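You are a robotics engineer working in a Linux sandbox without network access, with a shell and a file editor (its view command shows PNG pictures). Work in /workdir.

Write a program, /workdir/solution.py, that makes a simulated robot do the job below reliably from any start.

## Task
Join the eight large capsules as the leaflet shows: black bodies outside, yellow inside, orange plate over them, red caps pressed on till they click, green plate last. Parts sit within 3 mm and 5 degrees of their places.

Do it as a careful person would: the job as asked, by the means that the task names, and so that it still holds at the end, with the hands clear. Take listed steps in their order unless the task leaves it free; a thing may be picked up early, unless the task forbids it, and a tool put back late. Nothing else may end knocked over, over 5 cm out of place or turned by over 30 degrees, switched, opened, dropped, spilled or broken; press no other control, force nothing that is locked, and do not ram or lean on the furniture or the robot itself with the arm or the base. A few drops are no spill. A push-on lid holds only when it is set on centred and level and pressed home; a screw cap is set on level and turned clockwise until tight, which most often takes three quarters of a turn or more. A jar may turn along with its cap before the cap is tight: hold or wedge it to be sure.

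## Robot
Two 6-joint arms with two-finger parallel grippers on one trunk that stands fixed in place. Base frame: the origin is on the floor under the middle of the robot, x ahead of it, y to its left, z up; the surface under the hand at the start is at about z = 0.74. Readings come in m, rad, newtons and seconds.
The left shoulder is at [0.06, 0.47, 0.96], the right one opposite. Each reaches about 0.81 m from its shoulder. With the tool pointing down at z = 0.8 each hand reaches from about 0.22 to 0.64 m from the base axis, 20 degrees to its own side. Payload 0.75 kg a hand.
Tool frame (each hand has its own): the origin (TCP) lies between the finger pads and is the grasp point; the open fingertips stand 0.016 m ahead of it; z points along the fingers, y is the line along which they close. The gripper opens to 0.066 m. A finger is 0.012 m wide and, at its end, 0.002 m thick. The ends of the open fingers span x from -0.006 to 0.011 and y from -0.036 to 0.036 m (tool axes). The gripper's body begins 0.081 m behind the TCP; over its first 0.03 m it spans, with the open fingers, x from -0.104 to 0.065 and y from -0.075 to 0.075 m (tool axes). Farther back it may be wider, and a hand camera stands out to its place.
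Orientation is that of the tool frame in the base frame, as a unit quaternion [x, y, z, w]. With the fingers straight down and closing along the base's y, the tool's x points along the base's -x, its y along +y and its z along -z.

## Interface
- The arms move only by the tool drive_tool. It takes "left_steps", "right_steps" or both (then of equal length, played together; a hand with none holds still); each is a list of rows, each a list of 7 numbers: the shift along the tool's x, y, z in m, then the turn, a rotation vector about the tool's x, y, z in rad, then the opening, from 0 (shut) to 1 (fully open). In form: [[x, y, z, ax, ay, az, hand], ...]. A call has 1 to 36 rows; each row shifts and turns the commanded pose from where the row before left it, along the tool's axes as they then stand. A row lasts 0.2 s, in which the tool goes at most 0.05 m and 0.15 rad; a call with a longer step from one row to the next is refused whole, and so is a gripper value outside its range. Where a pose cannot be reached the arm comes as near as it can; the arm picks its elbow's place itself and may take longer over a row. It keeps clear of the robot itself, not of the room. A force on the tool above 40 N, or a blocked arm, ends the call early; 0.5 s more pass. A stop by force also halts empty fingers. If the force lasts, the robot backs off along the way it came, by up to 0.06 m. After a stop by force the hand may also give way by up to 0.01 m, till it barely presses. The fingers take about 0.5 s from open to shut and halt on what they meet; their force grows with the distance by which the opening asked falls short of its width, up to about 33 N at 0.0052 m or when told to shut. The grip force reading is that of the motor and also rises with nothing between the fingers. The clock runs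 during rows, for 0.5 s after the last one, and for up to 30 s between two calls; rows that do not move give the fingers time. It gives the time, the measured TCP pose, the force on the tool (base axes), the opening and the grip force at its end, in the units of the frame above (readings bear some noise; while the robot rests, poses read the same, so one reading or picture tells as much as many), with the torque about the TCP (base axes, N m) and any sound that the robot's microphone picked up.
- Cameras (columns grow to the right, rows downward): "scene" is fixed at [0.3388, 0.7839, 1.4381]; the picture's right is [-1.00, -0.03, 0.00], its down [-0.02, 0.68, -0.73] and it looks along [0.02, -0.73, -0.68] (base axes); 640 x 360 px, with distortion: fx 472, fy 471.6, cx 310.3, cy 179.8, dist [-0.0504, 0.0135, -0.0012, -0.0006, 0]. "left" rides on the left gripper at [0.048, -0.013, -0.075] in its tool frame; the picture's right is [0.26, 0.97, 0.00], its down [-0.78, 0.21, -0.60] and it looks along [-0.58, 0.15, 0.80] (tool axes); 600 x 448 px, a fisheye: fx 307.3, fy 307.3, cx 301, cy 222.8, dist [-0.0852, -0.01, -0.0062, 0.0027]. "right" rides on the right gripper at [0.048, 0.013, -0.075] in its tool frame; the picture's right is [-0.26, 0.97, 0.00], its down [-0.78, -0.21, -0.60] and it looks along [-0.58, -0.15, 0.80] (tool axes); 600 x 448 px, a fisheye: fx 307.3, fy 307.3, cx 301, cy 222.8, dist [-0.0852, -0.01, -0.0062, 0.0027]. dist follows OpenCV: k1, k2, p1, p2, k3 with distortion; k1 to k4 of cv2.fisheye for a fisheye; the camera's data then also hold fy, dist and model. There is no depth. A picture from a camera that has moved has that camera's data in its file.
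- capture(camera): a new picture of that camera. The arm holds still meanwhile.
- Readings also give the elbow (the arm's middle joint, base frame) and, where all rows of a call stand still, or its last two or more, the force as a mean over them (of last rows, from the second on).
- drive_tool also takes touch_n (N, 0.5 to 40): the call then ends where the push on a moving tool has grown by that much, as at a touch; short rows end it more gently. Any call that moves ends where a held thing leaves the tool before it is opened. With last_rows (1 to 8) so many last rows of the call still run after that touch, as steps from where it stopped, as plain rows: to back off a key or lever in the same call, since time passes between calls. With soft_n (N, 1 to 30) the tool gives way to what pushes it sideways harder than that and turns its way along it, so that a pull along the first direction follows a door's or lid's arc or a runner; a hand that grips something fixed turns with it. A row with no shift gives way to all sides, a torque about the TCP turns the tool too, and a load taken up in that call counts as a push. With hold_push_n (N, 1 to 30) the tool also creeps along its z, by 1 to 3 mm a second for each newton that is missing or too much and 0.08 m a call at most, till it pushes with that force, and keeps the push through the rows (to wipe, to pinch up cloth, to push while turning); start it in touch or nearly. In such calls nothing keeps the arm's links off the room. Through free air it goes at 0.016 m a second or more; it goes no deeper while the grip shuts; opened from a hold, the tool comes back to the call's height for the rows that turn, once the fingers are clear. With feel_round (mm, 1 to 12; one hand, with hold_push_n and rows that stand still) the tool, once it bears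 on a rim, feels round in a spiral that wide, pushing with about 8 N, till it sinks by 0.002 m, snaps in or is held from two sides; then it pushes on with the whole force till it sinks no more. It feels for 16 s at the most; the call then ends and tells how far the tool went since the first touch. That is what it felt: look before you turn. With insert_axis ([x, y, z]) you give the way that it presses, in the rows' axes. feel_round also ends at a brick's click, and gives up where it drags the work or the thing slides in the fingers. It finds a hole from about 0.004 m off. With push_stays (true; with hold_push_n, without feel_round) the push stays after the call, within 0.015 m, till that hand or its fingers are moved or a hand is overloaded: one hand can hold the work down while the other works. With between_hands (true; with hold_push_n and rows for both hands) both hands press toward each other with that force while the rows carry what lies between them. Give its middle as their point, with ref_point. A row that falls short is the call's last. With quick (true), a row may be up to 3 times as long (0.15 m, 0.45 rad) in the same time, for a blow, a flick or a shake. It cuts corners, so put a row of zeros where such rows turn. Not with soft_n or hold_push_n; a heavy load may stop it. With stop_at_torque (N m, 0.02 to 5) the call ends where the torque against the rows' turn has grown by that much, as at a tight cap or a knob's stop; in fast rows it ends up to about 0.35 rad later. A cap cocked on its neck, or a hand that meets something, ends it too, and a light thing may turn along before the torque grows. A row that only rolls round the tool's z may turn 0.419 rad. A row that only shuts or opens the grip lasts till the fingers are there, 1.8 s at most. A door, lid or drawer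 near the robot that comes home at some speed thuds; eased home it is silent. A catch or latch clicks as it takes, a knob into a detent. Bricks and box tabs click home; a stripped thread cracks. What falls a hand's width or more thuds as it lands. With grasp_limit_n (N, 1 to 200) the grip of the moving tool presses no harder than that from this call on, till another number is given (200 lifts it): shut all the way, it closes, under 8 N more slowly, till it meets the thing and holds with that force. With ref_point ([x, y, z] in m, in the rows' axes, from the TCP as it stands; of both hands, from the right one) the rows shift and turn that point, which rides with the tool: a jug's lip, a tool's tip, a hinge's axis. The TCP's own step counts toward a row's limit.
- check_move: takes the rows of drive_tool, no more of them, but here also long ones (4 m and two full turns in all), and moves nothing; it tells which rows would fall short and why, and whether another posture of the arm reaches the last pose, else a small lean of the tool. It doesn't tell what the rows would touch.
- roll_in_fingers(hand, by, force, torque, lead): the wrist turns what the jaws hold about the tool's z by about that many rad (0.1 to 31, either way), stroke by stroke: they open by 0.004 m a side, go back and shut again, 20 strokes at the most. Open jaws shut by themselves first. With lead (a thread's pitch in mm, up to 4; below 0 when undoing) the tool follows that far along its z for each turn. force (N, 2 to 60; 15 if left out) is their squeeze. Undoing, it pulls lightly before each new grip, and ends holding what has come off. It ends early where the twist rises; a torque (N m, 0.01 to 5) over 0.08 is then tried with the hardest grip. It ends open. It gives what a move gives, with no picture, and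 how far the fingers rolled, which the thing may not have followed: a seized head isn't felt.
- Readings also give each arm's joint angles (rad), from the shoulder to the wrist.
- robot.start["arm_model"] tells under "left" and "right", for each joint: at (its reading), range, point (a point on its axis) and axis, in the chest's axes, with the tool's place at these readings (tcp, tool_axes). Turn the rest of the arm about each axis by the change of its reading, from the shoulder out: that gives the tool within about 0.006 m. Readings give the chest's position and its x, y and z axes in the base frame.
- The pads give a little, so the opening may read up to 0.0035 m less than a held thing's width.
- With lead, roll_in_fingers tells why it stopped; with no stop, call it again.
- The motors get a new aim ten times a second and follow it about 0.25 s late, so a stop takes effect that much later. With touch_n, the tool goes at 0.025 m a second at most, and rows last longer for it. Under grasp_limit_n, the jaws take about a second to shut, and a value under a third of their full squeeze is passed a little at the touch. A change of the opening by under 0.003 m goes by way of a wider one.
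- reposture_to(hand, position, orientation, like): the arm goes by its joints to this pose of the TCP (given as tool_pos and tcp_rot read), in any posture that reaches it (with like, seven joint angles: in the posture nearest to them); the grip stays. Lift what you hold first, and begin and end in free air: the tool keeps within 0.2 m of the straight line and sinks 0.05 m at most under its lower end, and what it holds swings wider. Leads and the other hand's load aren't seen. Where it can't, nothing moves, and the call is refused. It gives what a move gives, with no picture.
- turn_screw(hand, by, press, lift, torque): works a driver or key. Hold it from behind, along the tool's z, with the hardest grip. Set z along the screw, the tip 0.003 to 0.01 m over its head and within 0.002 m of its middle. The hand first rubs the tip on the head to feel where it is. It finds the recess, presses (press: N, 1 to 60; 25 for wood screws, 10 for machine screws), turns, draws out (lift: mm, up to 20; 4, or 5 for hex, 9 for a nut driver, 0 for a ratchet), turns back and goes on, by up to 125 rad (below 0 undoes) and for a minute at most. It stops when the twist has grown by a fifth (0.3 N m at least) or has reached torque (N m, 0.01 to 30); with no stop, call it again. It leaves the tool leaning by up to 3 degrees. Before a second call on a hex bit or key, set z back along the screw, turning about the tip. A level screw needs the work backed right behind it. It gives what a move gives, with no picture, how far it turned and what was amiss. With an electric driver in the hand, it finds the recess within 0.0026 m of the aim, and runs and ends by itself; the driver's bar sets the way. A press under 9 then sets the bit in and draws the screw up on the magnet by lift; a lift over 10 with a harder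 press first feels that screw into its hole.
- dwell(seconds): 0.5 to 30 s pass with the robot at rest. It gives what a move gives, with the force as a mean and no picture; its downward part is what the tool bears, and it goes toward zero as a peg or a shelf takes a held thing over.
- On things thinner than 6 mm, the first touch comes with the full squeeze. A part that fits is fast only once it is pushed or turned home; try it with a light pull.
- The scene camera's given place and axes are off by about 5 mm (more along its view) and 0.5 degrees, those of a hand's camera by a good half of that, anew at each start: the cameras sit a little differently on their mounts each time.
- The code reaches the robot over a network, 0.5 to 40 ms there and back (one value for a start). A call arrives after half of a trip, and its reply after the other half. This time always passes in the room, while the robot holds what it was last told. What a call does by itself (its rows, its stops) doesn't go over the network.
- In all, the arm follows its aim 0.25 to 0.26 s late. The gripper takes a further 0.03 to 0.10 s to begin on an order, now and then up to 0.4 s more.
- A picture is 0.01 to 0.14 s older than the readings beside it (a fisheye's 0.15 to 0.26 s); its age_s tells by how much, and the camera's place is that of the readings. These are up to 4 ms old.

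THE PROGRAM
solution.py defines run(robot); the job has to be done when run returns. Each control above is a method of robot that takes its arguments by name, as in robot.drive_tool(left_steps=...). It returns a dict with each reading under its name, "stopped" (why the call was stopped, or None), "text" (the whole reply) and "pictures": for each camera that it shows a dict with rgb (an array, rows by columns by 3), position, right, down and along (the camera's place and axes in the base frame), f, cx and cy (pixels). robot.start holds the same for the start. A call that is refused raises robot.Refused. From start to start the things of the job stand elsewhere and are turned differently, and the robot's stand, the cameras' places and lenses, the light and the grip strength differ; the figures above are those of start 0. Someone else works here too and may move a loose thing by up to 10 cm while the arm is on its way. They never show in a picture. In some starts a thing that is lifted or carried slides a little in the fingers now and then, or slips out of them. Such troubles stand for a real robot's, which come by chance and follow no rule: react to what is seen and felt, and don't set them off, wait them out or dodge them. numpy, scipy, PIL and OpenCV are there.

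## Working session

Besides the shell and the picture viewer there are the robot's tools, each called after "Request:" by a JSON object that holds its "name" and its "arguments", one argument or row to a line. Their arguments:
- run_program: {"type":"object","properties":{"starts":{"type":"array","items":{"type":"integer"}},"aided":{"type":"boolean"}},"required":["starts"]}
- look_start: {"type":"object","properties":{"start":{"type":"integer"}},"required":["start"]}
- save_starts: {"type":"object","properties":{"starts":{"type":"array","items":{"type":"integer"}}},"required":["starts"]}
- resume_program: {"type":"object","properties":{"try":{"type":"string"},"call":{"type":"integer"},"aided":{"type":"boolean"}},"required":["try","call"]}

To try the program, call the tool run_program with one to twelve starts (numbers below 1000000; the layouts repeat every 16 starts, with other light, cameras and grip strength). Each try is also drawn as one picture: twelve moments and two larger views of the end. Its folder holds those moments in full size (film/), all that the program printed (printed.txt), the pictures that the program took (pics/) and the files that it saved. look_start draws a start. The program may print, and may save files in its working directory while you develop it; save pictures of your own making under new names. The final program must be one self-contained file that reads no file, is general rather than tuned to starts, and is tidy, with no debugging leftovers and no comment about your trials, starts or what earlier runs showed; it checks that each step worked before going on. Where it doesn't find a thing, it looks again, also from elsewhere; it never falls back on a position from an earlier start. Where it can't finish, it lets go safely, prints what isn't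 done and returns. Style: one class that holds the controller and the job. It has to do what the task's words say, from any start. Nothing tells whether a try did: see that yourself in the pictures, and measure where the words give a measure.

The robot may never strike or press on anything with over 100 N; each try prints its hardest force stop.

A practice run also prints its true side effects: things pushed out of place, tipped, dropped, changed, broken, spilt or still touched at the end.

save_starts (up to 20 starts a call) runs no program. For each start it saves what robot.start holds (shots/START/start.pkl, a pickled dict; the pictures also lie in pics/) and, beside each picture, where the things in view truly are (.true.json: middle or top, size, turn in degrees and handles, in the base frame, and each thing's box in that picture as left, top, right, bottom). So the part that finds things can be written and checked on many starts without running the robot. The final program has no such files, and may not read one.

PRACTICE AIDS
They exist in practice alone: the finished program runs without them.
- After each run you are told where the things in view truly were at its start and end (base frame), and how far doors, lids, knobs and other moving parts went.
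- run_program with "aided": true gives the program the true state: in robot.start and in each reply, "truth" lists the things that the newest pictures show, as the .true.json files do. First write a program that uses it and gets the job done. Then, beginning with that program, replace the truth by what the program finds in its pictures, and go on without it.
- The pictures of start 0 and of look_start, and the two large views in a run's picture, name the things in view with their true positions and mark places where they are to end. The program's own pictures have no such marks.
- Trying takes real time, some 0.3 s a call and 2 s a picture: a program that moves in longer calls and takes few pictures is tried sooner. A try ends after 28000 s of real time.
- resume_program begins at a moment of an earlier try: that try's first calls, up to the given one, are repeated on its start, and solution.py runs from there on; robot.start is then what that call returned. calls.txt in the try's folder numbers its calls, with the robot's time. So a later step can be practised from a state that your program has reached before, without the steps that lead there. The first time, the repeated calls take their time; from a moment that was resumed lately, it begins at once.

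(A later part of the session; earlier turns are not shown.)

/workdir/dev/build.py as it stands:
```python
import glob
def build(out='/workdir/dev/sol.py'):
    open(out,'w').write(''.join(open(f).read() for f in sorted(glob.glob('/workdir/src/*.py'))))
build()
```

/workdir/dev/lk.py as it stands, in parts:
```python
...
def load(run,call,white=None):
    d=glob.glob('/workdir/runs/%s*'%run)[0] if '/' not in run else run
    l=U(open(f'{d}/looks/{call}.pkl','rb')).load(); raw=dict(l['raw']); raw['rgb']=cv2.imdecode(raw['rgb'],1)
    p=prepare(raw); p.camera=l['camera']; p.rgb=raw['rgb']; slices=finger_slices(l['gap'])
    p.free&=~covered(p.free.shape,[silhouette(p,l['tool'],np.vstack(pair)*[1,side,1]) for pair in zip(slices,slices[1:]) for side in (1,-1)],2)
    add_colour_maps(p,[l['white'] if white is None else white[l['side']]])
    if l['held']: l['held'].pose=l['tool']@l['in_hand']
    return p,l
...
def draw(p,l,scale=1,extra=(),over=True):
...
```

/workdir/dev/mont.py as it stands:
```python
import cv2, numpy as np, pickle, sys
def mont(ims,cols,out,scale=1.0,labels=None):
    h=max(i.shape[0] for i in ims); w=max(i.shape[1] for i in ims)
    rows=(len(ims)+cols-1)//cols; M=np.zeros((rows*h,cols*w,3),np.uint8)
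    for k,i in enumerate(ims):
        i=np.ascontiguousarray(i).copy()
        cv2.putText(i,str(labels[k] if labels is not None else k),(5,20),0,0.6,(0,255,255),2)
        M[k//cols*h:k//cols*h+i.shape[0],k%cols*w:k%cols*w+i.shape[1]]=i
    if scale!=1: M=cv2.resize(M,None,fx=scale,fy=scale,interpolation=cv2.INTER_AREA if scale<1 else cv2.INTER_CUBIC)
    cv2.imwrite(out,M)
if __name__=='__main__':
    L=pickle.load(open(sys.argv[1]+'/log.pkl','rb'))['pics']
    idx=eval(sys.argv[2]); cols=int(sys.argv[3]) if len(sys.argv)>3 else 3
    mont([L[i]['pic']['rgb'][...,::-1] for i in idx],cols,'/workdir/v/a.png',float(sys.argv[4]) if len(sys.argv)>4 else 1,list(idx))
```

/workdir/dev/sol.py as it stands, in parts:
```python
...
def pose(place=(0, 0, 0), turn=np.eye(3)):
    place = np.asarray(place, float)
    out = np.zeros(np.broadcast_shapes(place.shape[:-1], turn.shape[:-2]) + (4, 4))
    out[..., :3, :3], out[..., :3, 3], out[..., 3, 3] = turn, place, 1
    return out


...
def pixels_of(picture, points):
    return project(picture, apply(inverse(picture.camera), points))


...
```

Request:
{"name": "run_program", "arguments": {
  "starts": [5,14],
  "aided": true
}}

```text
start 5: the program ran to its end; ended at 1010 s after 393 calls; force stops 0; side effects: none; picture: runs/025_start5/film.png
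truly, at the start (base frame, m): large charcoal capsule body middle [0.401, 0.443, 0.757], turned -132.0 degrees; large turmeric capsule body middle [0.409, 0.288, 0.769], turned 17.0 degrees; large turmeric capsule body middle [0.404, 0.409, 0.769], turned 79.0 degrees; large charcoal capsule body middle [0.601, 0.454, 0.757], turned 16.0 degrees; large charcoal capsule body middle [0.363, 0.255, 0.757], turned -157.0 degrees; large turmeric capsule body middle [0.462, 0.486, 0.757], turned 88.0 degrees; large turmeric capsule body middle [0.646, 0.262, 0.769], turned -17.0 degrees; large charcoal capsule body middle [0.686, 0.193, 0.769], turned 173.0 degrees; large middle plate middle [0.445, 0.11, 0.767], turned -90.0 degrees; large capping plate middle [0.66, -0.103, 0.77], turned -90.0 degrees; large red cap middle [0.439, -0.262, 0.749], turned 50.0 degrees; large red cap middle [0.421, -0.146, 0.762], turned -135.0 degrees; large red cap middle [0.609, -0.231, 0.75], turned 164.0 degrees; large red cap middle [0.494, 0.243, 0.762], turned 158.0 degrees; large red cap middle [0.516, -0.055, 0.762], turned -90.0 degrees; large red cap middle [0.391, -0.061, 0.762], turned -178.0 degrees
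truly, at the end (base frame, m): large charcoal capsule body middle [0.601, 0.454, 0.757], turned 16.0 degrees; large charcoal capsule body middle [0.363, 0.255, 0.757], turned -157.0 degrees; large turmeric capsule body middle [0.462, 0.486, 0.757], turned 88.0 degrees; large turmeric capsule body middle [0.646, 0.262, 0.769], turned -17.0 degrees; large charcoal capsule body middle [0.686, 0.193, 0.769], turned 173.0 degrees; large middle plate middle [0.445, 0.11, 0.767], turned -90.0 degrees; large capping plate middle [0.66, -0.103, 0.77], turned -90.0 degrees; large red cap middle [0.439, -0.262, 0.749], turned 50.0 degrees; large red cap middle [0.694, 0.163, 0.762], turned -170.0 degrees; large red cap middle [0.421, -0.146, 0.762], turned -135.0 degrees; large red cap middle [0.609, -0.231, 0.75], turned 164.0 degrees; large red cap middle [0.494, 0.243, 0.762], turned 158.0 degrees; large red cap middle [0.508, -0.043, 0.762], turned -70.0 degrees; large red cap middle [0.391, -0.061, 0.762], turned -178.0 degrees; large red cap middle [0.571, -0.246, 0.75], turned 21.0 degrees; large body plate middle [0.57, 0.11, 0.783], turned -90.0 degrees

start 14: the program ran to its end; ended at 513 s after 339 calls; force stops 0; side effects: none; picture: runs/025_start14/film.png
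truly, at the start (base frame, m): large charcoal capsule body middle [0.42, 0.225, 0.769], turned -6.0 degrees; large turmeric capsule body middle [0.677, 0.223, 0.769], turned -146.0 degrees; large turmeric capsule body middle [0.618, 0.172, 0.769], turned -42.0 degrees; large charcoal capsule body middle [0.673, -0.051, 0.769], turned 77.0 degrees; large charcoal capsule body middle [0.382, 0.252, 0.769], turned 57.0 degrees; large turmeric capsule body middle [0.504, 0.218, 0.769], turned -100.0 degrees; large turmeric capsule body middle [0.358, -0.027, 0.757], turned 90.0 degrees; large charcoal capsule body middle [0.391, 0.295, 0.769], turned -84.0 degrees; large middle plate middle [0.445, 0.01, 0.767], turned -90.0 degrees; large capping plate middle [0.511, -0.398, 0.746], turned -7.0 degrees; large red cap middle [0.425, -0.263, 0.762], turned 143.0 degrees; large red cap middle [0.379, -0.323, 0.75], turned 156.0 degrees; large red cap middle [0.538, -0.282, 0.762], turned -137.0 degrees; large red cap middle [0.687, -0.124, 0.762], turned 162.0 degrees; large red cap middle [0.61, -0.256, 0.762], turned 141.0 degrees; large red cap middle [0.469, -0.138, 0.762], turned -127.0 degrees
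truly, at the end (base frame, m): large charcoal capsule body middle [0.42, 0.225, 0.769], turned -6.0 degrees; large turmeric capsule body middle [0.677, 0.223, 0.769], turned -146.0 degrees; large turmeric capsule body middle [0.618, 0.172, 0.769], turned -42.0 degrees; large charcoal capsule body middle [0.673, -0.051, 0.769], turned 77.0 degrees; large charcoal capsule body middle [0.382, 0.252, 0.769], turned 57.0 degrees; large turmeric capsule body middle [0.504, 0.218, 0.769], turned -100.0 degrees; large turmeric capsule body middle [0.358, -0.027, 0.757], turned 90.0 degrees; large charcoal capsule body middle [0.391, 0.295, 0.769], turned -84.0 degrees; large middle plate middle [0.445, 0.01, 0.767], turned -90.0 degrees; large capping plate middle [0.511, -0.398, 0.746], turned -7.0 degrees; large red cap middle [0.425, -0.263, 0.762], turned 143.0 degrees; large red cap middle [0.379, -0.323, 0.75], turned 156.0 degrees; large red cap middle [0.538, -0.282, 0.762], turned -137.0 degrees; large red cap middle [0.687, -0.124, 0.762], turned 162.0 degrees; large red cap middle [0.61, -0.256, 0.762], turned 141.0 degrees; large red cap middle [0.463, -0.13, 0.762], turned -114.0 degrees
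```

```bash
cd /workdir; for s in 5 14; do tail -n +2 runs/025_start$s/dev.log | sort -k3,3 -s | cut -c11-170; done
```

```text
 0 pitch -34 (1.8,-0.7,-1.5) closed (1.2,-0.3,4.8) tilt 4/0 risen (0.7,-0.4,4.7) tilt 5/0 (0.0151, 32.9)
 0 pitch -33 (0.6,0.9,-1.2) closed (-1.0,2.0,3.8) tilt 2/0 risen (-0.9,1.7,4.4) tilt 3/1 (0.0157, 32.6)
 0 pitch -34 (0.9,0.5,-0.7) closed (0.7,0.1,1.9) tilt 2/0 risen (0.4,0.2,2.4) tilt 2/0 (0.0156, 33.2)
 0 pitch -34 (-0.2,0.7,0.6) closed (-0.7,0.2,1.8) tilt 0/0 risen (0.6,0.1,1.9) tilt 1/0 (0.0156, 33.2)
 0 pitch -34 (2.2,0.6,-1.3) closed (0.8,0.8,7.1) tilt 3/0 risen (0.7,0.5,7.5) tilt 3/0 (0.0158, 33.1)
 0 pitch -34 (0.9,0.4,-0.9) closed (-0.4,1.0,0.8) tilt 2/0 risen (-0.7,0.8,-0.1) tilt 2/0 (0.0154, 32.7)
 1 pitch -34 (1.6,-0.7,-1.3) closed (-0.2,1.0,-0.0) tilt 0/0 risen (0.4,0.6,0.5) tilt 0/0 (0.0155, 32.9)
 1 pitch -34 (-0.7,-0.4,0.7) closed (-0.2,0.2,-0.1) tilt 0/0 risen (-0.0,0.1,0.6) tilt 0/0 (0.0155, 33.0)
 1 pitch -34 (0.1,-0.0,-1.4) closed (-0.5,0.9,-0.4) tilt 0/0 risen (0.1,0.6,-0.6) tilt 1/0 (0.0155, 33.4)
 1 pitch -34 (-1.0,-0.3,0.4) closed (-0.6,0.1,-0.2) tilt 0/0 risen (-0.5,-0.7,-0.0) tilt 1/0 (0.0155, 32.9)
 1 pitch -34 (0.2,0.3,-0.6) closed (0.2,-0.2,1.9) tilt 0/0 risen (0.6,-0.4,1.3) tilt 1/0 (0.0154, 32.2)
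 1 pitch -34 (0.6,-1.1,-0.9) closed (-1.4,0.6,-0.2) tilt 0/0 risen (-1.3,0.8,-0.9) tilt 1/0 (0.0154, 31.6)
 2 pitch -34 (0.6,0.7,-1.1) closed (0.5,0.4,0.8) tilt 0/0 risen (0.0,0.4,0.8) tilt 1/0 (0.0162, 9.6)
 2 pitch -34 (-0.8,-0.2,0.2) closed (-0.2,0.1,2.8) tilt 1/0 risen (0.4,0.6,2.9) tilt 1/0 (0.0161, 9.4)
 2 pitch -33 (-0.7,-0.1,-0.3) closed (-0.1,-0.2,1.0) tilt 0/0 risen (0.0,0.5,0.6) tilt 1/1 (0.0159, 9.3)
 2 pitch -34 (-0.6,0.5,-0.9) closed (-0.3,0.3,1.8) tilt 0/0 risen (-0.5,0.3,1.1) tilt 1/0 (0.016, 9.8)
 2 pitch -34 (0.0,0.0,0.1) closed (-0.0,-0.0,0.8) tilt 0/0 risen (0.2,-0.2,1.1) tilt 1/0 (0.0159, 9.9)
 2 pitch -34 (0.6,0.0,-0.9) closed (-0.2,0.5,0.0) tilt 0/0 risen (-0.1,0.2,0.2) tilt 1/0 (0.0162, 10.0)
 0 pitch -29 (1.4,0.1,-0.9) closed (-0.4,-0.1,3.8) tilt 2/0 risen (0.2,-0.7,3.5) tilt 2/0 (0.016, 33.5)
 0 pitch -29 (0.1,0.8,0.2) closed (-0.1,0.6,0.6) tilt 2/0 risen (-0.1,1.0,0.7) tilt 2/0 (0.0154, 32.6)
 0 pitch -30 (0.8,1.8,-0.7) closed (0.4,-0.5,7.8) tilt 4/0 risen (0.7,0.3,7.6) tilt 4/0 (0.0153, 32.9)
 0 pitch -34 (-0.8,0.4,0.3) closed (0.8,-2.0,0.8) tilt 3/0 risen (0.7,-1.8,0.6) tilt 3/0 (0.0156, 32.9)
 0 pitch -29 (1.0,1.0,-1.7) closed (-0.2,1.1,8.8) tilt 4/0 risen (-0.5,0.9,9.0) tilt 4/0 (0.0157, 32.4)
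 0 pitch -30 (0.5,-0.4,0.4) closed (-0.5,0.8,2.8) tilt 2/0 risen (-0.7,0.9,2.2) tilt 2/0 (0.0157, 33.3)
 1 pitch -30 (-0.9,-1.0,0.1) closed (0.4,0.6,0.7) tilt 0/0 risen (0.0,0.2,0.2) tilt 1/0 (0.0158, 33.1)
 1 pitch -30 (-0.6,-1.0,0.4) closed (-0.3,0.9,0.8) tilt 0/0 risen (0.1,0.7,0.4) tilt 0/0 (0.0157, 32.9)
 1 pitch -29 (1.5,0.5,-1.0) closed (-0.4,0.6,1.8) tilt 1/0 risen (0.1,0.5,0.7) tilt 1/0 (0.0155, 31.0)
 1 pitch -29 (0.3,-0.5,0.2) closed (0.5,0.5,1.8) tilt 1/0 risen (-0.8,-0.5,1.4) tilt 1/0 (0.0156, 31.4)
 1 pitch -34 (-0.5,0.3,0.5) closed (0.1,0.5,0.9) tilt 1/0 risen (-0.4,0.1,1.3) tilt 0/0 (0.0155, 31.4)
 1 pitch -34 (-0.3,-0.4,-0.1) closed (0.3,0.8,1.6) tilt 1/0 risen (-0.3,0.7,0.5) tilt 1/0 (0.0156, 32.8)
 2 pitch -39 (-0.0,0.2,-0.1) closed (-0.4,2.0,0.8) tilt 0/0 risen (-0.1,1.6,0.6) tilt 0/0 (0.0159, 10.1)
 2 pitch -29 (0.6,1.1,-0.5) closed (-0.2,0.0,1.8) tilt 0/0 risen (0.2,-0.3,2.3) tilt 1/0 (0.0163, 9.9)
 2 pitch -29 (0.1,0.0,-2.1) closed (0.4,-0.8,3.7) tilt 1/0 risen (0.4,-0.5,3.6) tilt 1/0 (0.0163, 10.3)
 2 pitch -35 (0.1,-0.6,-0.0) closed (-1.0,-0.1,0.8) tilt 1/0 risen (0.1,-0.1,0.3) tilt 0/0 (0.0161, 9.7)
 2 pitch -30 (0.4,0.2,-0.2) closed (0.0,0.4,0.8) tilt 0/0 risen (0.2,0.9,1.0) tilt 0/0 (0.0158, 9.9)
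 2 pitch -34 (1.3,0.0,-0.8) closed (0.5,0.3,1.8) tilt 0/0 risen (0.6,0.5,1.6) tilt 1/0 (0.0159, 9.8)
```

```bash
cd /workdir
awk '$1>=495 && $1<=512' runs/024_start3/dev.log | cut -c1-330; echo ...; awk '$1>=690' runs/024_start3/dev.log | grep -v "stops so far: 1, the hardest at 40 N'\]" | cut -c1-170 | head -50
```

```text
 498  1016   seated true-est(1.0,-1.0,0.0) tilt 0/0
 498  1016 STEP 7 black
 500  1019   inspect (79.8,210.8,769.0) lead 1.55 true-est(0.2,0.2,0.0) tilt 0/0
 500  1019   route left cost 0.1 final pitch -25
 502  1022   confirm sc 1.13 moved (0.5,0.3,0.0) true-est(-0.3,-0.1,0.0) tilt 0/0
 504  1024   confirm sc 1.35 moved (0.6,-0.7,0.0) true-est(-0.9,0.6,0.0) tilt 0/0
 504  1024   settle n 0 (-0.4,-0.9,1.1)
 508  1027   hold gap 12.8 sc 3 sh 0.07 chg (0.0,0.0,-0.0) [ 0.  0. -0.] true-est(1.0,-0.5,-0.0) tilt 1/0
 510  1031   hold gap 12.8 sc 4 sh 0.10 chg (0.0,0.0,-0.0) [0. 0. 0.] true-est(0.7,-0.3,-1.1) tilt 2/0
 512  1033   hold gap 12.8 sc 3 sh 0.07 chg (0.0,0.0,0.0) [-0.  0. -0.] true-est(0.6,-0.8,-0.5) tilt 1/0
...
 695  1287   settle n 6 (-0.8,-0.6,-1.3)
 702  1295   lower left -2.6 click (-0.1,0.1,15.4)1 (-0.2,-0.2,12.2)2 (-2.6,-1.9,4.9)2 (1.1,1.5,3.4)2 (-0.4,0.5,-0.8)2 (-0.1,-0.0,0.2)2 (0.2,0.9,-2.6)5
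 706  1299   seated true-est(0.0,0.0,0.5) tilt 0/0
 706  1299 STEP 12 red
 708  1302   inspect (168.9,-117.2,749.3) lead 0.51 true-est(0.1,0.2,-0.3) tilt 117/116
 708  1302   route right cost 8.4 via (-136.0,-88.0,761.3) pitch 41
 710  1315    look sc 5 sh 0.40 step (0.5,-0.0,0.3)
 710  1315   confirm sc 1.06 moved (0.0,0.0,0.0) true-est(0.1,0.2,-0.3) tilt 117/116
 712  1317    look sc 8 sh 0.58 step (-0.5,0.0,-0.4)
 712  1317   confirm sc 0.92 moved (0.0,0.0,0.0) true-est(0.1,0.2,-0.3) tilt 117/116
 714  1320   settle n 2 (0.7,0.6,1.4)
 718  1324    look sc 0 sh 0.05 step (0.3,-0.0,0.2)
 718  1324   hold gap 15.2 sc 7 sh 0.17 chg (-0.1,0.0,-0.0) [-0. -0. -0.] true-est(-0.2,-0.7,0.3) tilt 115/116
 720  1329   hold gap 15.2 sc 13 sh 0.28 chg (-0.4,0.0,0.2) [-0.   0.1 -0. ] true-est(-1.4,-0.2,-0.6) tilt 116/117
 722  1331   hold gap 15.2 sc 11 sh 0.23 chg (0.0,0.0,0.2) [-0.  0. -0.] true-est(-1.4,-0.8,-0.0) tilt 116/117
 722  1331   settle n 0 (-0.5,0.5,0.8)
 724  1334   lower left 2.4  (1.9,-1.9,3.5)3 (2.3,-0.7,2.4)3
 729  1343   inspect (-135.6,-88.4,761.3) lead 0.54 true-est(0.6,-0.6,-0.3) tilt 117/116
 729  1343   route right cost 4.7 via (-136.0,-88.0,764.0) pitch 61
 731  1354   confirm sc 0.21 moved (0.0,0.0,0.0) true-est(0.6,-0.6,-0.3) tilt 117/116
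 731  1354 SETBACK do_step the red part has moved
 732  1356 STEP 12 red
 734  1361   inspect (-222.4,-45.8,750.2) lead 0.75 true-est(-0.6,-0.2,-0.2) tilt 180/180
 734  1361   route right cost 16.7 via (-136.0,68.0,761.3) pitch 34
 736  1375    look sc 14 sh 0.59 step (-0.2,0.0,0.1)
 736  1375   confirm sc 1.75 moved (-1.6,-0.5,0.0) true-est(1.0,0.3,-0.2) tilt 180/180
 738  1377    look sc 4 sh 0.20 step (-0.1,-0.0,0.3)
 738  1377   confirm sc 1.01 moved (0.0,0.0,0.0) true-est(1.0,0.3,-0.2) tilt 180/180
 738  1377   settle n 0 (0.9,-0.1,0.0)
 742  1382   hold gap 15.6 sc 8 sh 0.17 chg (0.0,-0.0,0.1) [ 0.  0. -0.] true-est(1.5,0.9,-0.0) tilt 180/179
 745  1392    look sc 14 sh 0.36 step (-0.4,0.2,0.4)
 745  1392   hold gap 15.6 sc 17 sh 0.37 chg (-0.0,-0.1,-0.5) [ 0.  -0.1 -0. ] true-est(-0.1,0.3,0.4) tilt 118/117
 747  1394    look sc 1 sh 0.06 step (-0.2,-0.0,0.2)
 747  1394   hold gap 15.6 sc 10 sh 0.21 chg (0.2,0.0,0.2) [ 0.  -0.1 -0. ] true-est(-0.5,-0.1,0.5) tilt 117/117
 748  1395   settle n 1 (1.0,0.4,-1.6)
 750  1397   lower left 1.4  (0.2,-3.0,-0.6)1 (1.4,1.1,1.4)3
 755  1404   inspect (-136.7,69.2,761.3) lead 0.53 true-est(-0.3,-0.2,-0.3) tilt 117/116
 755  1404   route left cost 12.7 via (-136.0,68.0,761.3) pitch -11
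 758  1423   confirm sc 1.64 moved (-0.2,0.4,0.0) true-est(-0.0,-0.6,-0.3) tilt 117/116
 760  1425    look sc 6 sh 0.13 step (0.1,0.1,-0.0)
 760  1425   confirm sc 1.54 moved (1.3,-0.7,0.0) true-est(-1.3,0.1,-0.3) tilt 117/116
 767  1435   settle n 7 (0.2,-1.7,2.0)
 771  1439    look sc 7 sh 0.46 step (0.2,0.0,-0.1)
 771  1439   hold gap 15.5 sc 7 sh 0.15 chg (0.0,0.0,0.0) [ 0. -0.  0.] true-est(-1.4,-0.2,-0.1) tilt 116/116
 774  1449   hold gap 15.5 sc 10 sh 0.21 chg (0.1,0.2,-1.7) [ 0. -0.  0.] true-est(-0.9,-1.2,-2.7) tilt 116/115
 776  1451   hold gap 15.5 sc 10 sh 0.21 chg (0.1,0.1,-0.4) [ 0. -0.  0.] true-est(-0.8,-1.3,-2.6) tilt 117/117
 777  1452   settle n 1 (1.5,-0.9,-0.3)
 778  1453   lower left 2.1  (0.9,0.8,2.1)8
 783  1459   inspect (-135.9,68.4,761.3) lead 0.44 true-est(-0.1,-0.4,-0.3) tilt 117/116
 783  1459   route left cost 4.9 via (-88.0,104.0,764.0) pitch 56
```

```bash
cd /workdir; grep -n "stopped in row" runs/024_start3/dev.log | cut -c1-400; awk '/stopped in row/{for(i=0;i<5;i++)print a[(NR+i)%5]; f=6} {a[NR%5]=substr($0,1,170)} f>0{f--; if(f<5)print substr($0,1,170)}' runs/024_start3/dev.log | head -12; tail -4 runs/024_start3/dev.log | cut -c1-200; cd dev; python lk.py 024_start3 502,504,508,731,787,781 3 0.7 2>&1 | tail -1;  ls ../runs/024_start3/looks | sort -n | tail -5
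```

```text
157:   #506 ['stops so far: 1, the hardest at 40 N', 'stopped in row 1 (left hand): the force on the tool passed its limit at 40 N (the readings are from after the stop); the commanded pose is now the measured one']
 500  1019   inspect (79.8,210.8,769.0) lead 1.55 true-est(0.2,0.2,0.0) tilt 0/0
 500  1019   route left cost 0.1 final pitch -25
 502  1022   confirm sc 1.13 moved (0.5,0.3,0.0) true-est(-0.3,-0.1,0.0) tilt 0/0
 504  1024   confirm sc 1.35 moved (0.6,-0.7,0.0) true-est(-0.9,0.6,0.0) tilt 0/0
 504  1024   settle n 0 (-0.4,-0.9,1.1)
   #507 ['stops so far: 1, the hardest at 40 N']
 508  1027   hold gap 12.8 sc 3 sh 0.07 chg (0.0,0.0,-0.0) [ 0.  0. -0.] true-est(1.0,-0.5,-0.0) tilt 1/0
   #509 ['stops so far: 1, the hardest at 40 N']
 510  1031   hold gap 12.8 sc 4 sh 0.10 chg (0.0,0.0,-0.0) [0. 0. 0.] true-est(0.7,-0.3,-1.1) tilt 2/0
   #511 ['stops so far: 1, the hardest at 40 N']
 788  1479 SETBACK do_step the red part has moved
   #789 ['stops so far: 1, the hardest at 40 N']
   #790 ['stops so far: 1, the hardest at 40 N']
   #791 ['stops so far: 1, the hardest at 40 N']
FileNotFoundError: [Errno 2] No such file or directory: '/workdir/runs/024_start3/looks/787.pkl'
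774.pkl
776.pkl
783.pkl
786.pkl
788.pkl
```

```bash
cd /workdir/dev; python lk.py 024_start3 504,508,731,786,788,510 3 0.7; grep -B3 "EARLY" -A12 ../runs/024_start13/dev.log | cut -c1-150 | sed -n 2,9p;  grep "EARLY" -A3 ../runs/024_start4/dev.log | cut -c1-150
```

```text
  38    83 EARLY red
  40    88   inspect (74.2,99.9,762.2) lead 0.28 true-est(-0.2,0.1,-0.2) tilt 0/0
  40    88   route left cost 4.5 via (-160.0,188.0,762.2) pitch 35
  42    96   confirm sc 1.00 moved (0.0,0.0,0.0) true-est(-0.2,0.1,-0.2) tilt 0/0
  44    98    look sc 3 sh 0.05 step (-0.1,0.0,-0.0)
  44    98   confirm sc 0.12 moved (0.0,0.0,0.0) true-est(-0.2,0.1,-0.2) tilt 0/0
  44    98 SETBACK bring_out the red part has moved
  45   100 STEP 0 yellow
  38    82 EARLY red
  41    97 SETBACK bring_out the red part is not where it was seen
  42    99 STEP 0 yellow
  42    99 SEARCH yellow
```

View /workdir/v/a.png

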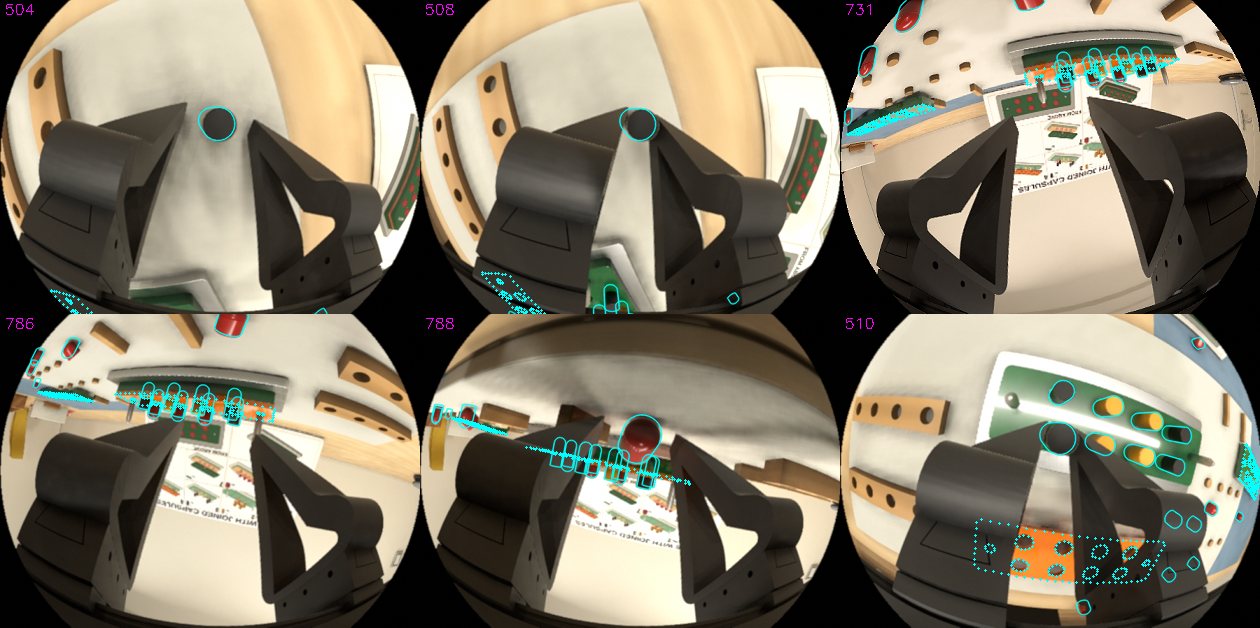

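```bash
cd /workdir/dev; cat > e20.py <<'E'
from lk import *
ims=[]
for run,c in eval(sys.argv[1]):
    p,l=load(run,c); h=l['held']; l['things']=[]; u,v=pixels_of(p,h.pose[:3,3]).astype(int); r=50
    im=draw(p,l,2)[2*(v-r):2*(v+r),2*(u-r):2*(u+r)]; m=cv2.resize((p.maps[h.kind]*255*(0.6+0.4*p.free)+40*~p.free).clip(0,255)[v-r:v+r,u-r:u+r],None,fx=2,fy=2).astype(np.uint8)
    ims.append(np.vstack([im,np.dstack([m]*3)]))
cv2.imwrite('/workdir/v/a.png',np.hstack(ims)[...,::-1])
E
python e20.py "[('024_start3',508),('024_start3',510),('024_start3',512),('024_start4',477),('024_start5',343),('024_start3',771)]"; for s in 3 4 5 13 14; do awk '/STEP/{k=$5} /hold gap/{n[k]++; s[k]+=$9; if($9<0.15)b[k]++} END{for(k in n)printf "%s %d mean %.2f low %d; ",k,n[k],s[k]/n[k],b[k]; print ""}' ../runs/024_start$s/dev.log; done
```

```text
orange 3 mean 0.38 low 0;  3 mean 0.46 low 0; red 20 mean 0.34 low 0; yellow 12 mean 0.15 low 9; black 14 mean 0.07 low 14; 
orange 3 mean 0.41 low 0; red 88 mean 0.28 low 41; yellow 16 mean 0.34 low 0; black 12 mean 0.30 low 0; green 3 mean 0.42 low 0; 
orange 3 mean 0.39 low 0; red 123 mean 0.30 low 26; yellow 12 mean 0.14 low 8; black 12 mean 0.38 low 0; 
yellow 12 mean 0.29 low 1; black 15 mean 0.30 low 0; 
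orange 3 mean 0.39 low 0; red 156 mean 0.36 low 26; yellow 12 mean 0.33 low 0; black 12 mean 0.34 low 0; 
```

View /workdir/v/a.png

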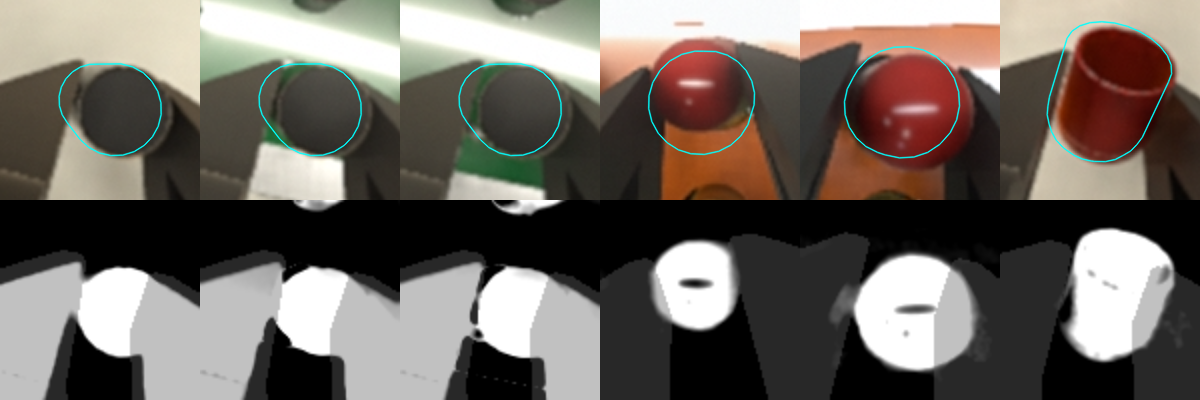

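```bash
cd /workdir && wc -l src/*.py dev/*.py
```

```text
   130 src/a_geometry.py
   201 src/b_vision.py
   107 src/c_kit.py
    91 src/d_room.py
   235 src/e_parts.py
   143 src/f_robot.py
   101 src/g_motion.py
   149 src/h_plan.py
   170 src/i_find.py
   159 src/j_handle.py
   100 src/k_job.py
     4 dev/build.py
    27 dev/calib1.py
    23 dev/calib2.py
    45 dev/calib3.py
    33 dev/calib4.py
    10 dev/calib5.py
    25 dev/cam.py
    32 dev/col.py
    38 dev/drv.py
     7 dev/e1.py
     8 dev/e10.py
    13 dev/e11.py
    13 dev/e12.py
    27 dev/e13.py
    10 dev/e14.py
    13 dev/e15.py
    10 dev/e16.py
    32 dev/e17.py
    17 dev/e18.py
    15 dev/e19.py
    14 dev/e2.py
     7 dev/e20.py
    17 dev/e3.py
    37 dev/e4.py
    26 dev/e5.py
    24 dev/e6.py
    19 dev/e7.py
    10 dev/e8.py
    16 dev/e9.py
     8 dev/ed.py
   120 dev/edge.py
   111 dev/exp.py
    12 dev/fr1.py
    35 dev/fr2.py
    15 dev/fr3.py
    20 dev/fr4.py
    47 dev/kin.py
    37 dev/lk.py
    14 dev/mont.py
    30 dev/off.py
   169 dev/p1.py
   167 dev/p2.py
    62 dev/p3.py
    16 dev/p4.py
    40 dev/plan_test.py
    16 dev/prof.py
    22 dev/pt2.py
  1586 dev/sol.py
    11 dev/t1.py
   113 dev/wrap.py
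  4809 total
```

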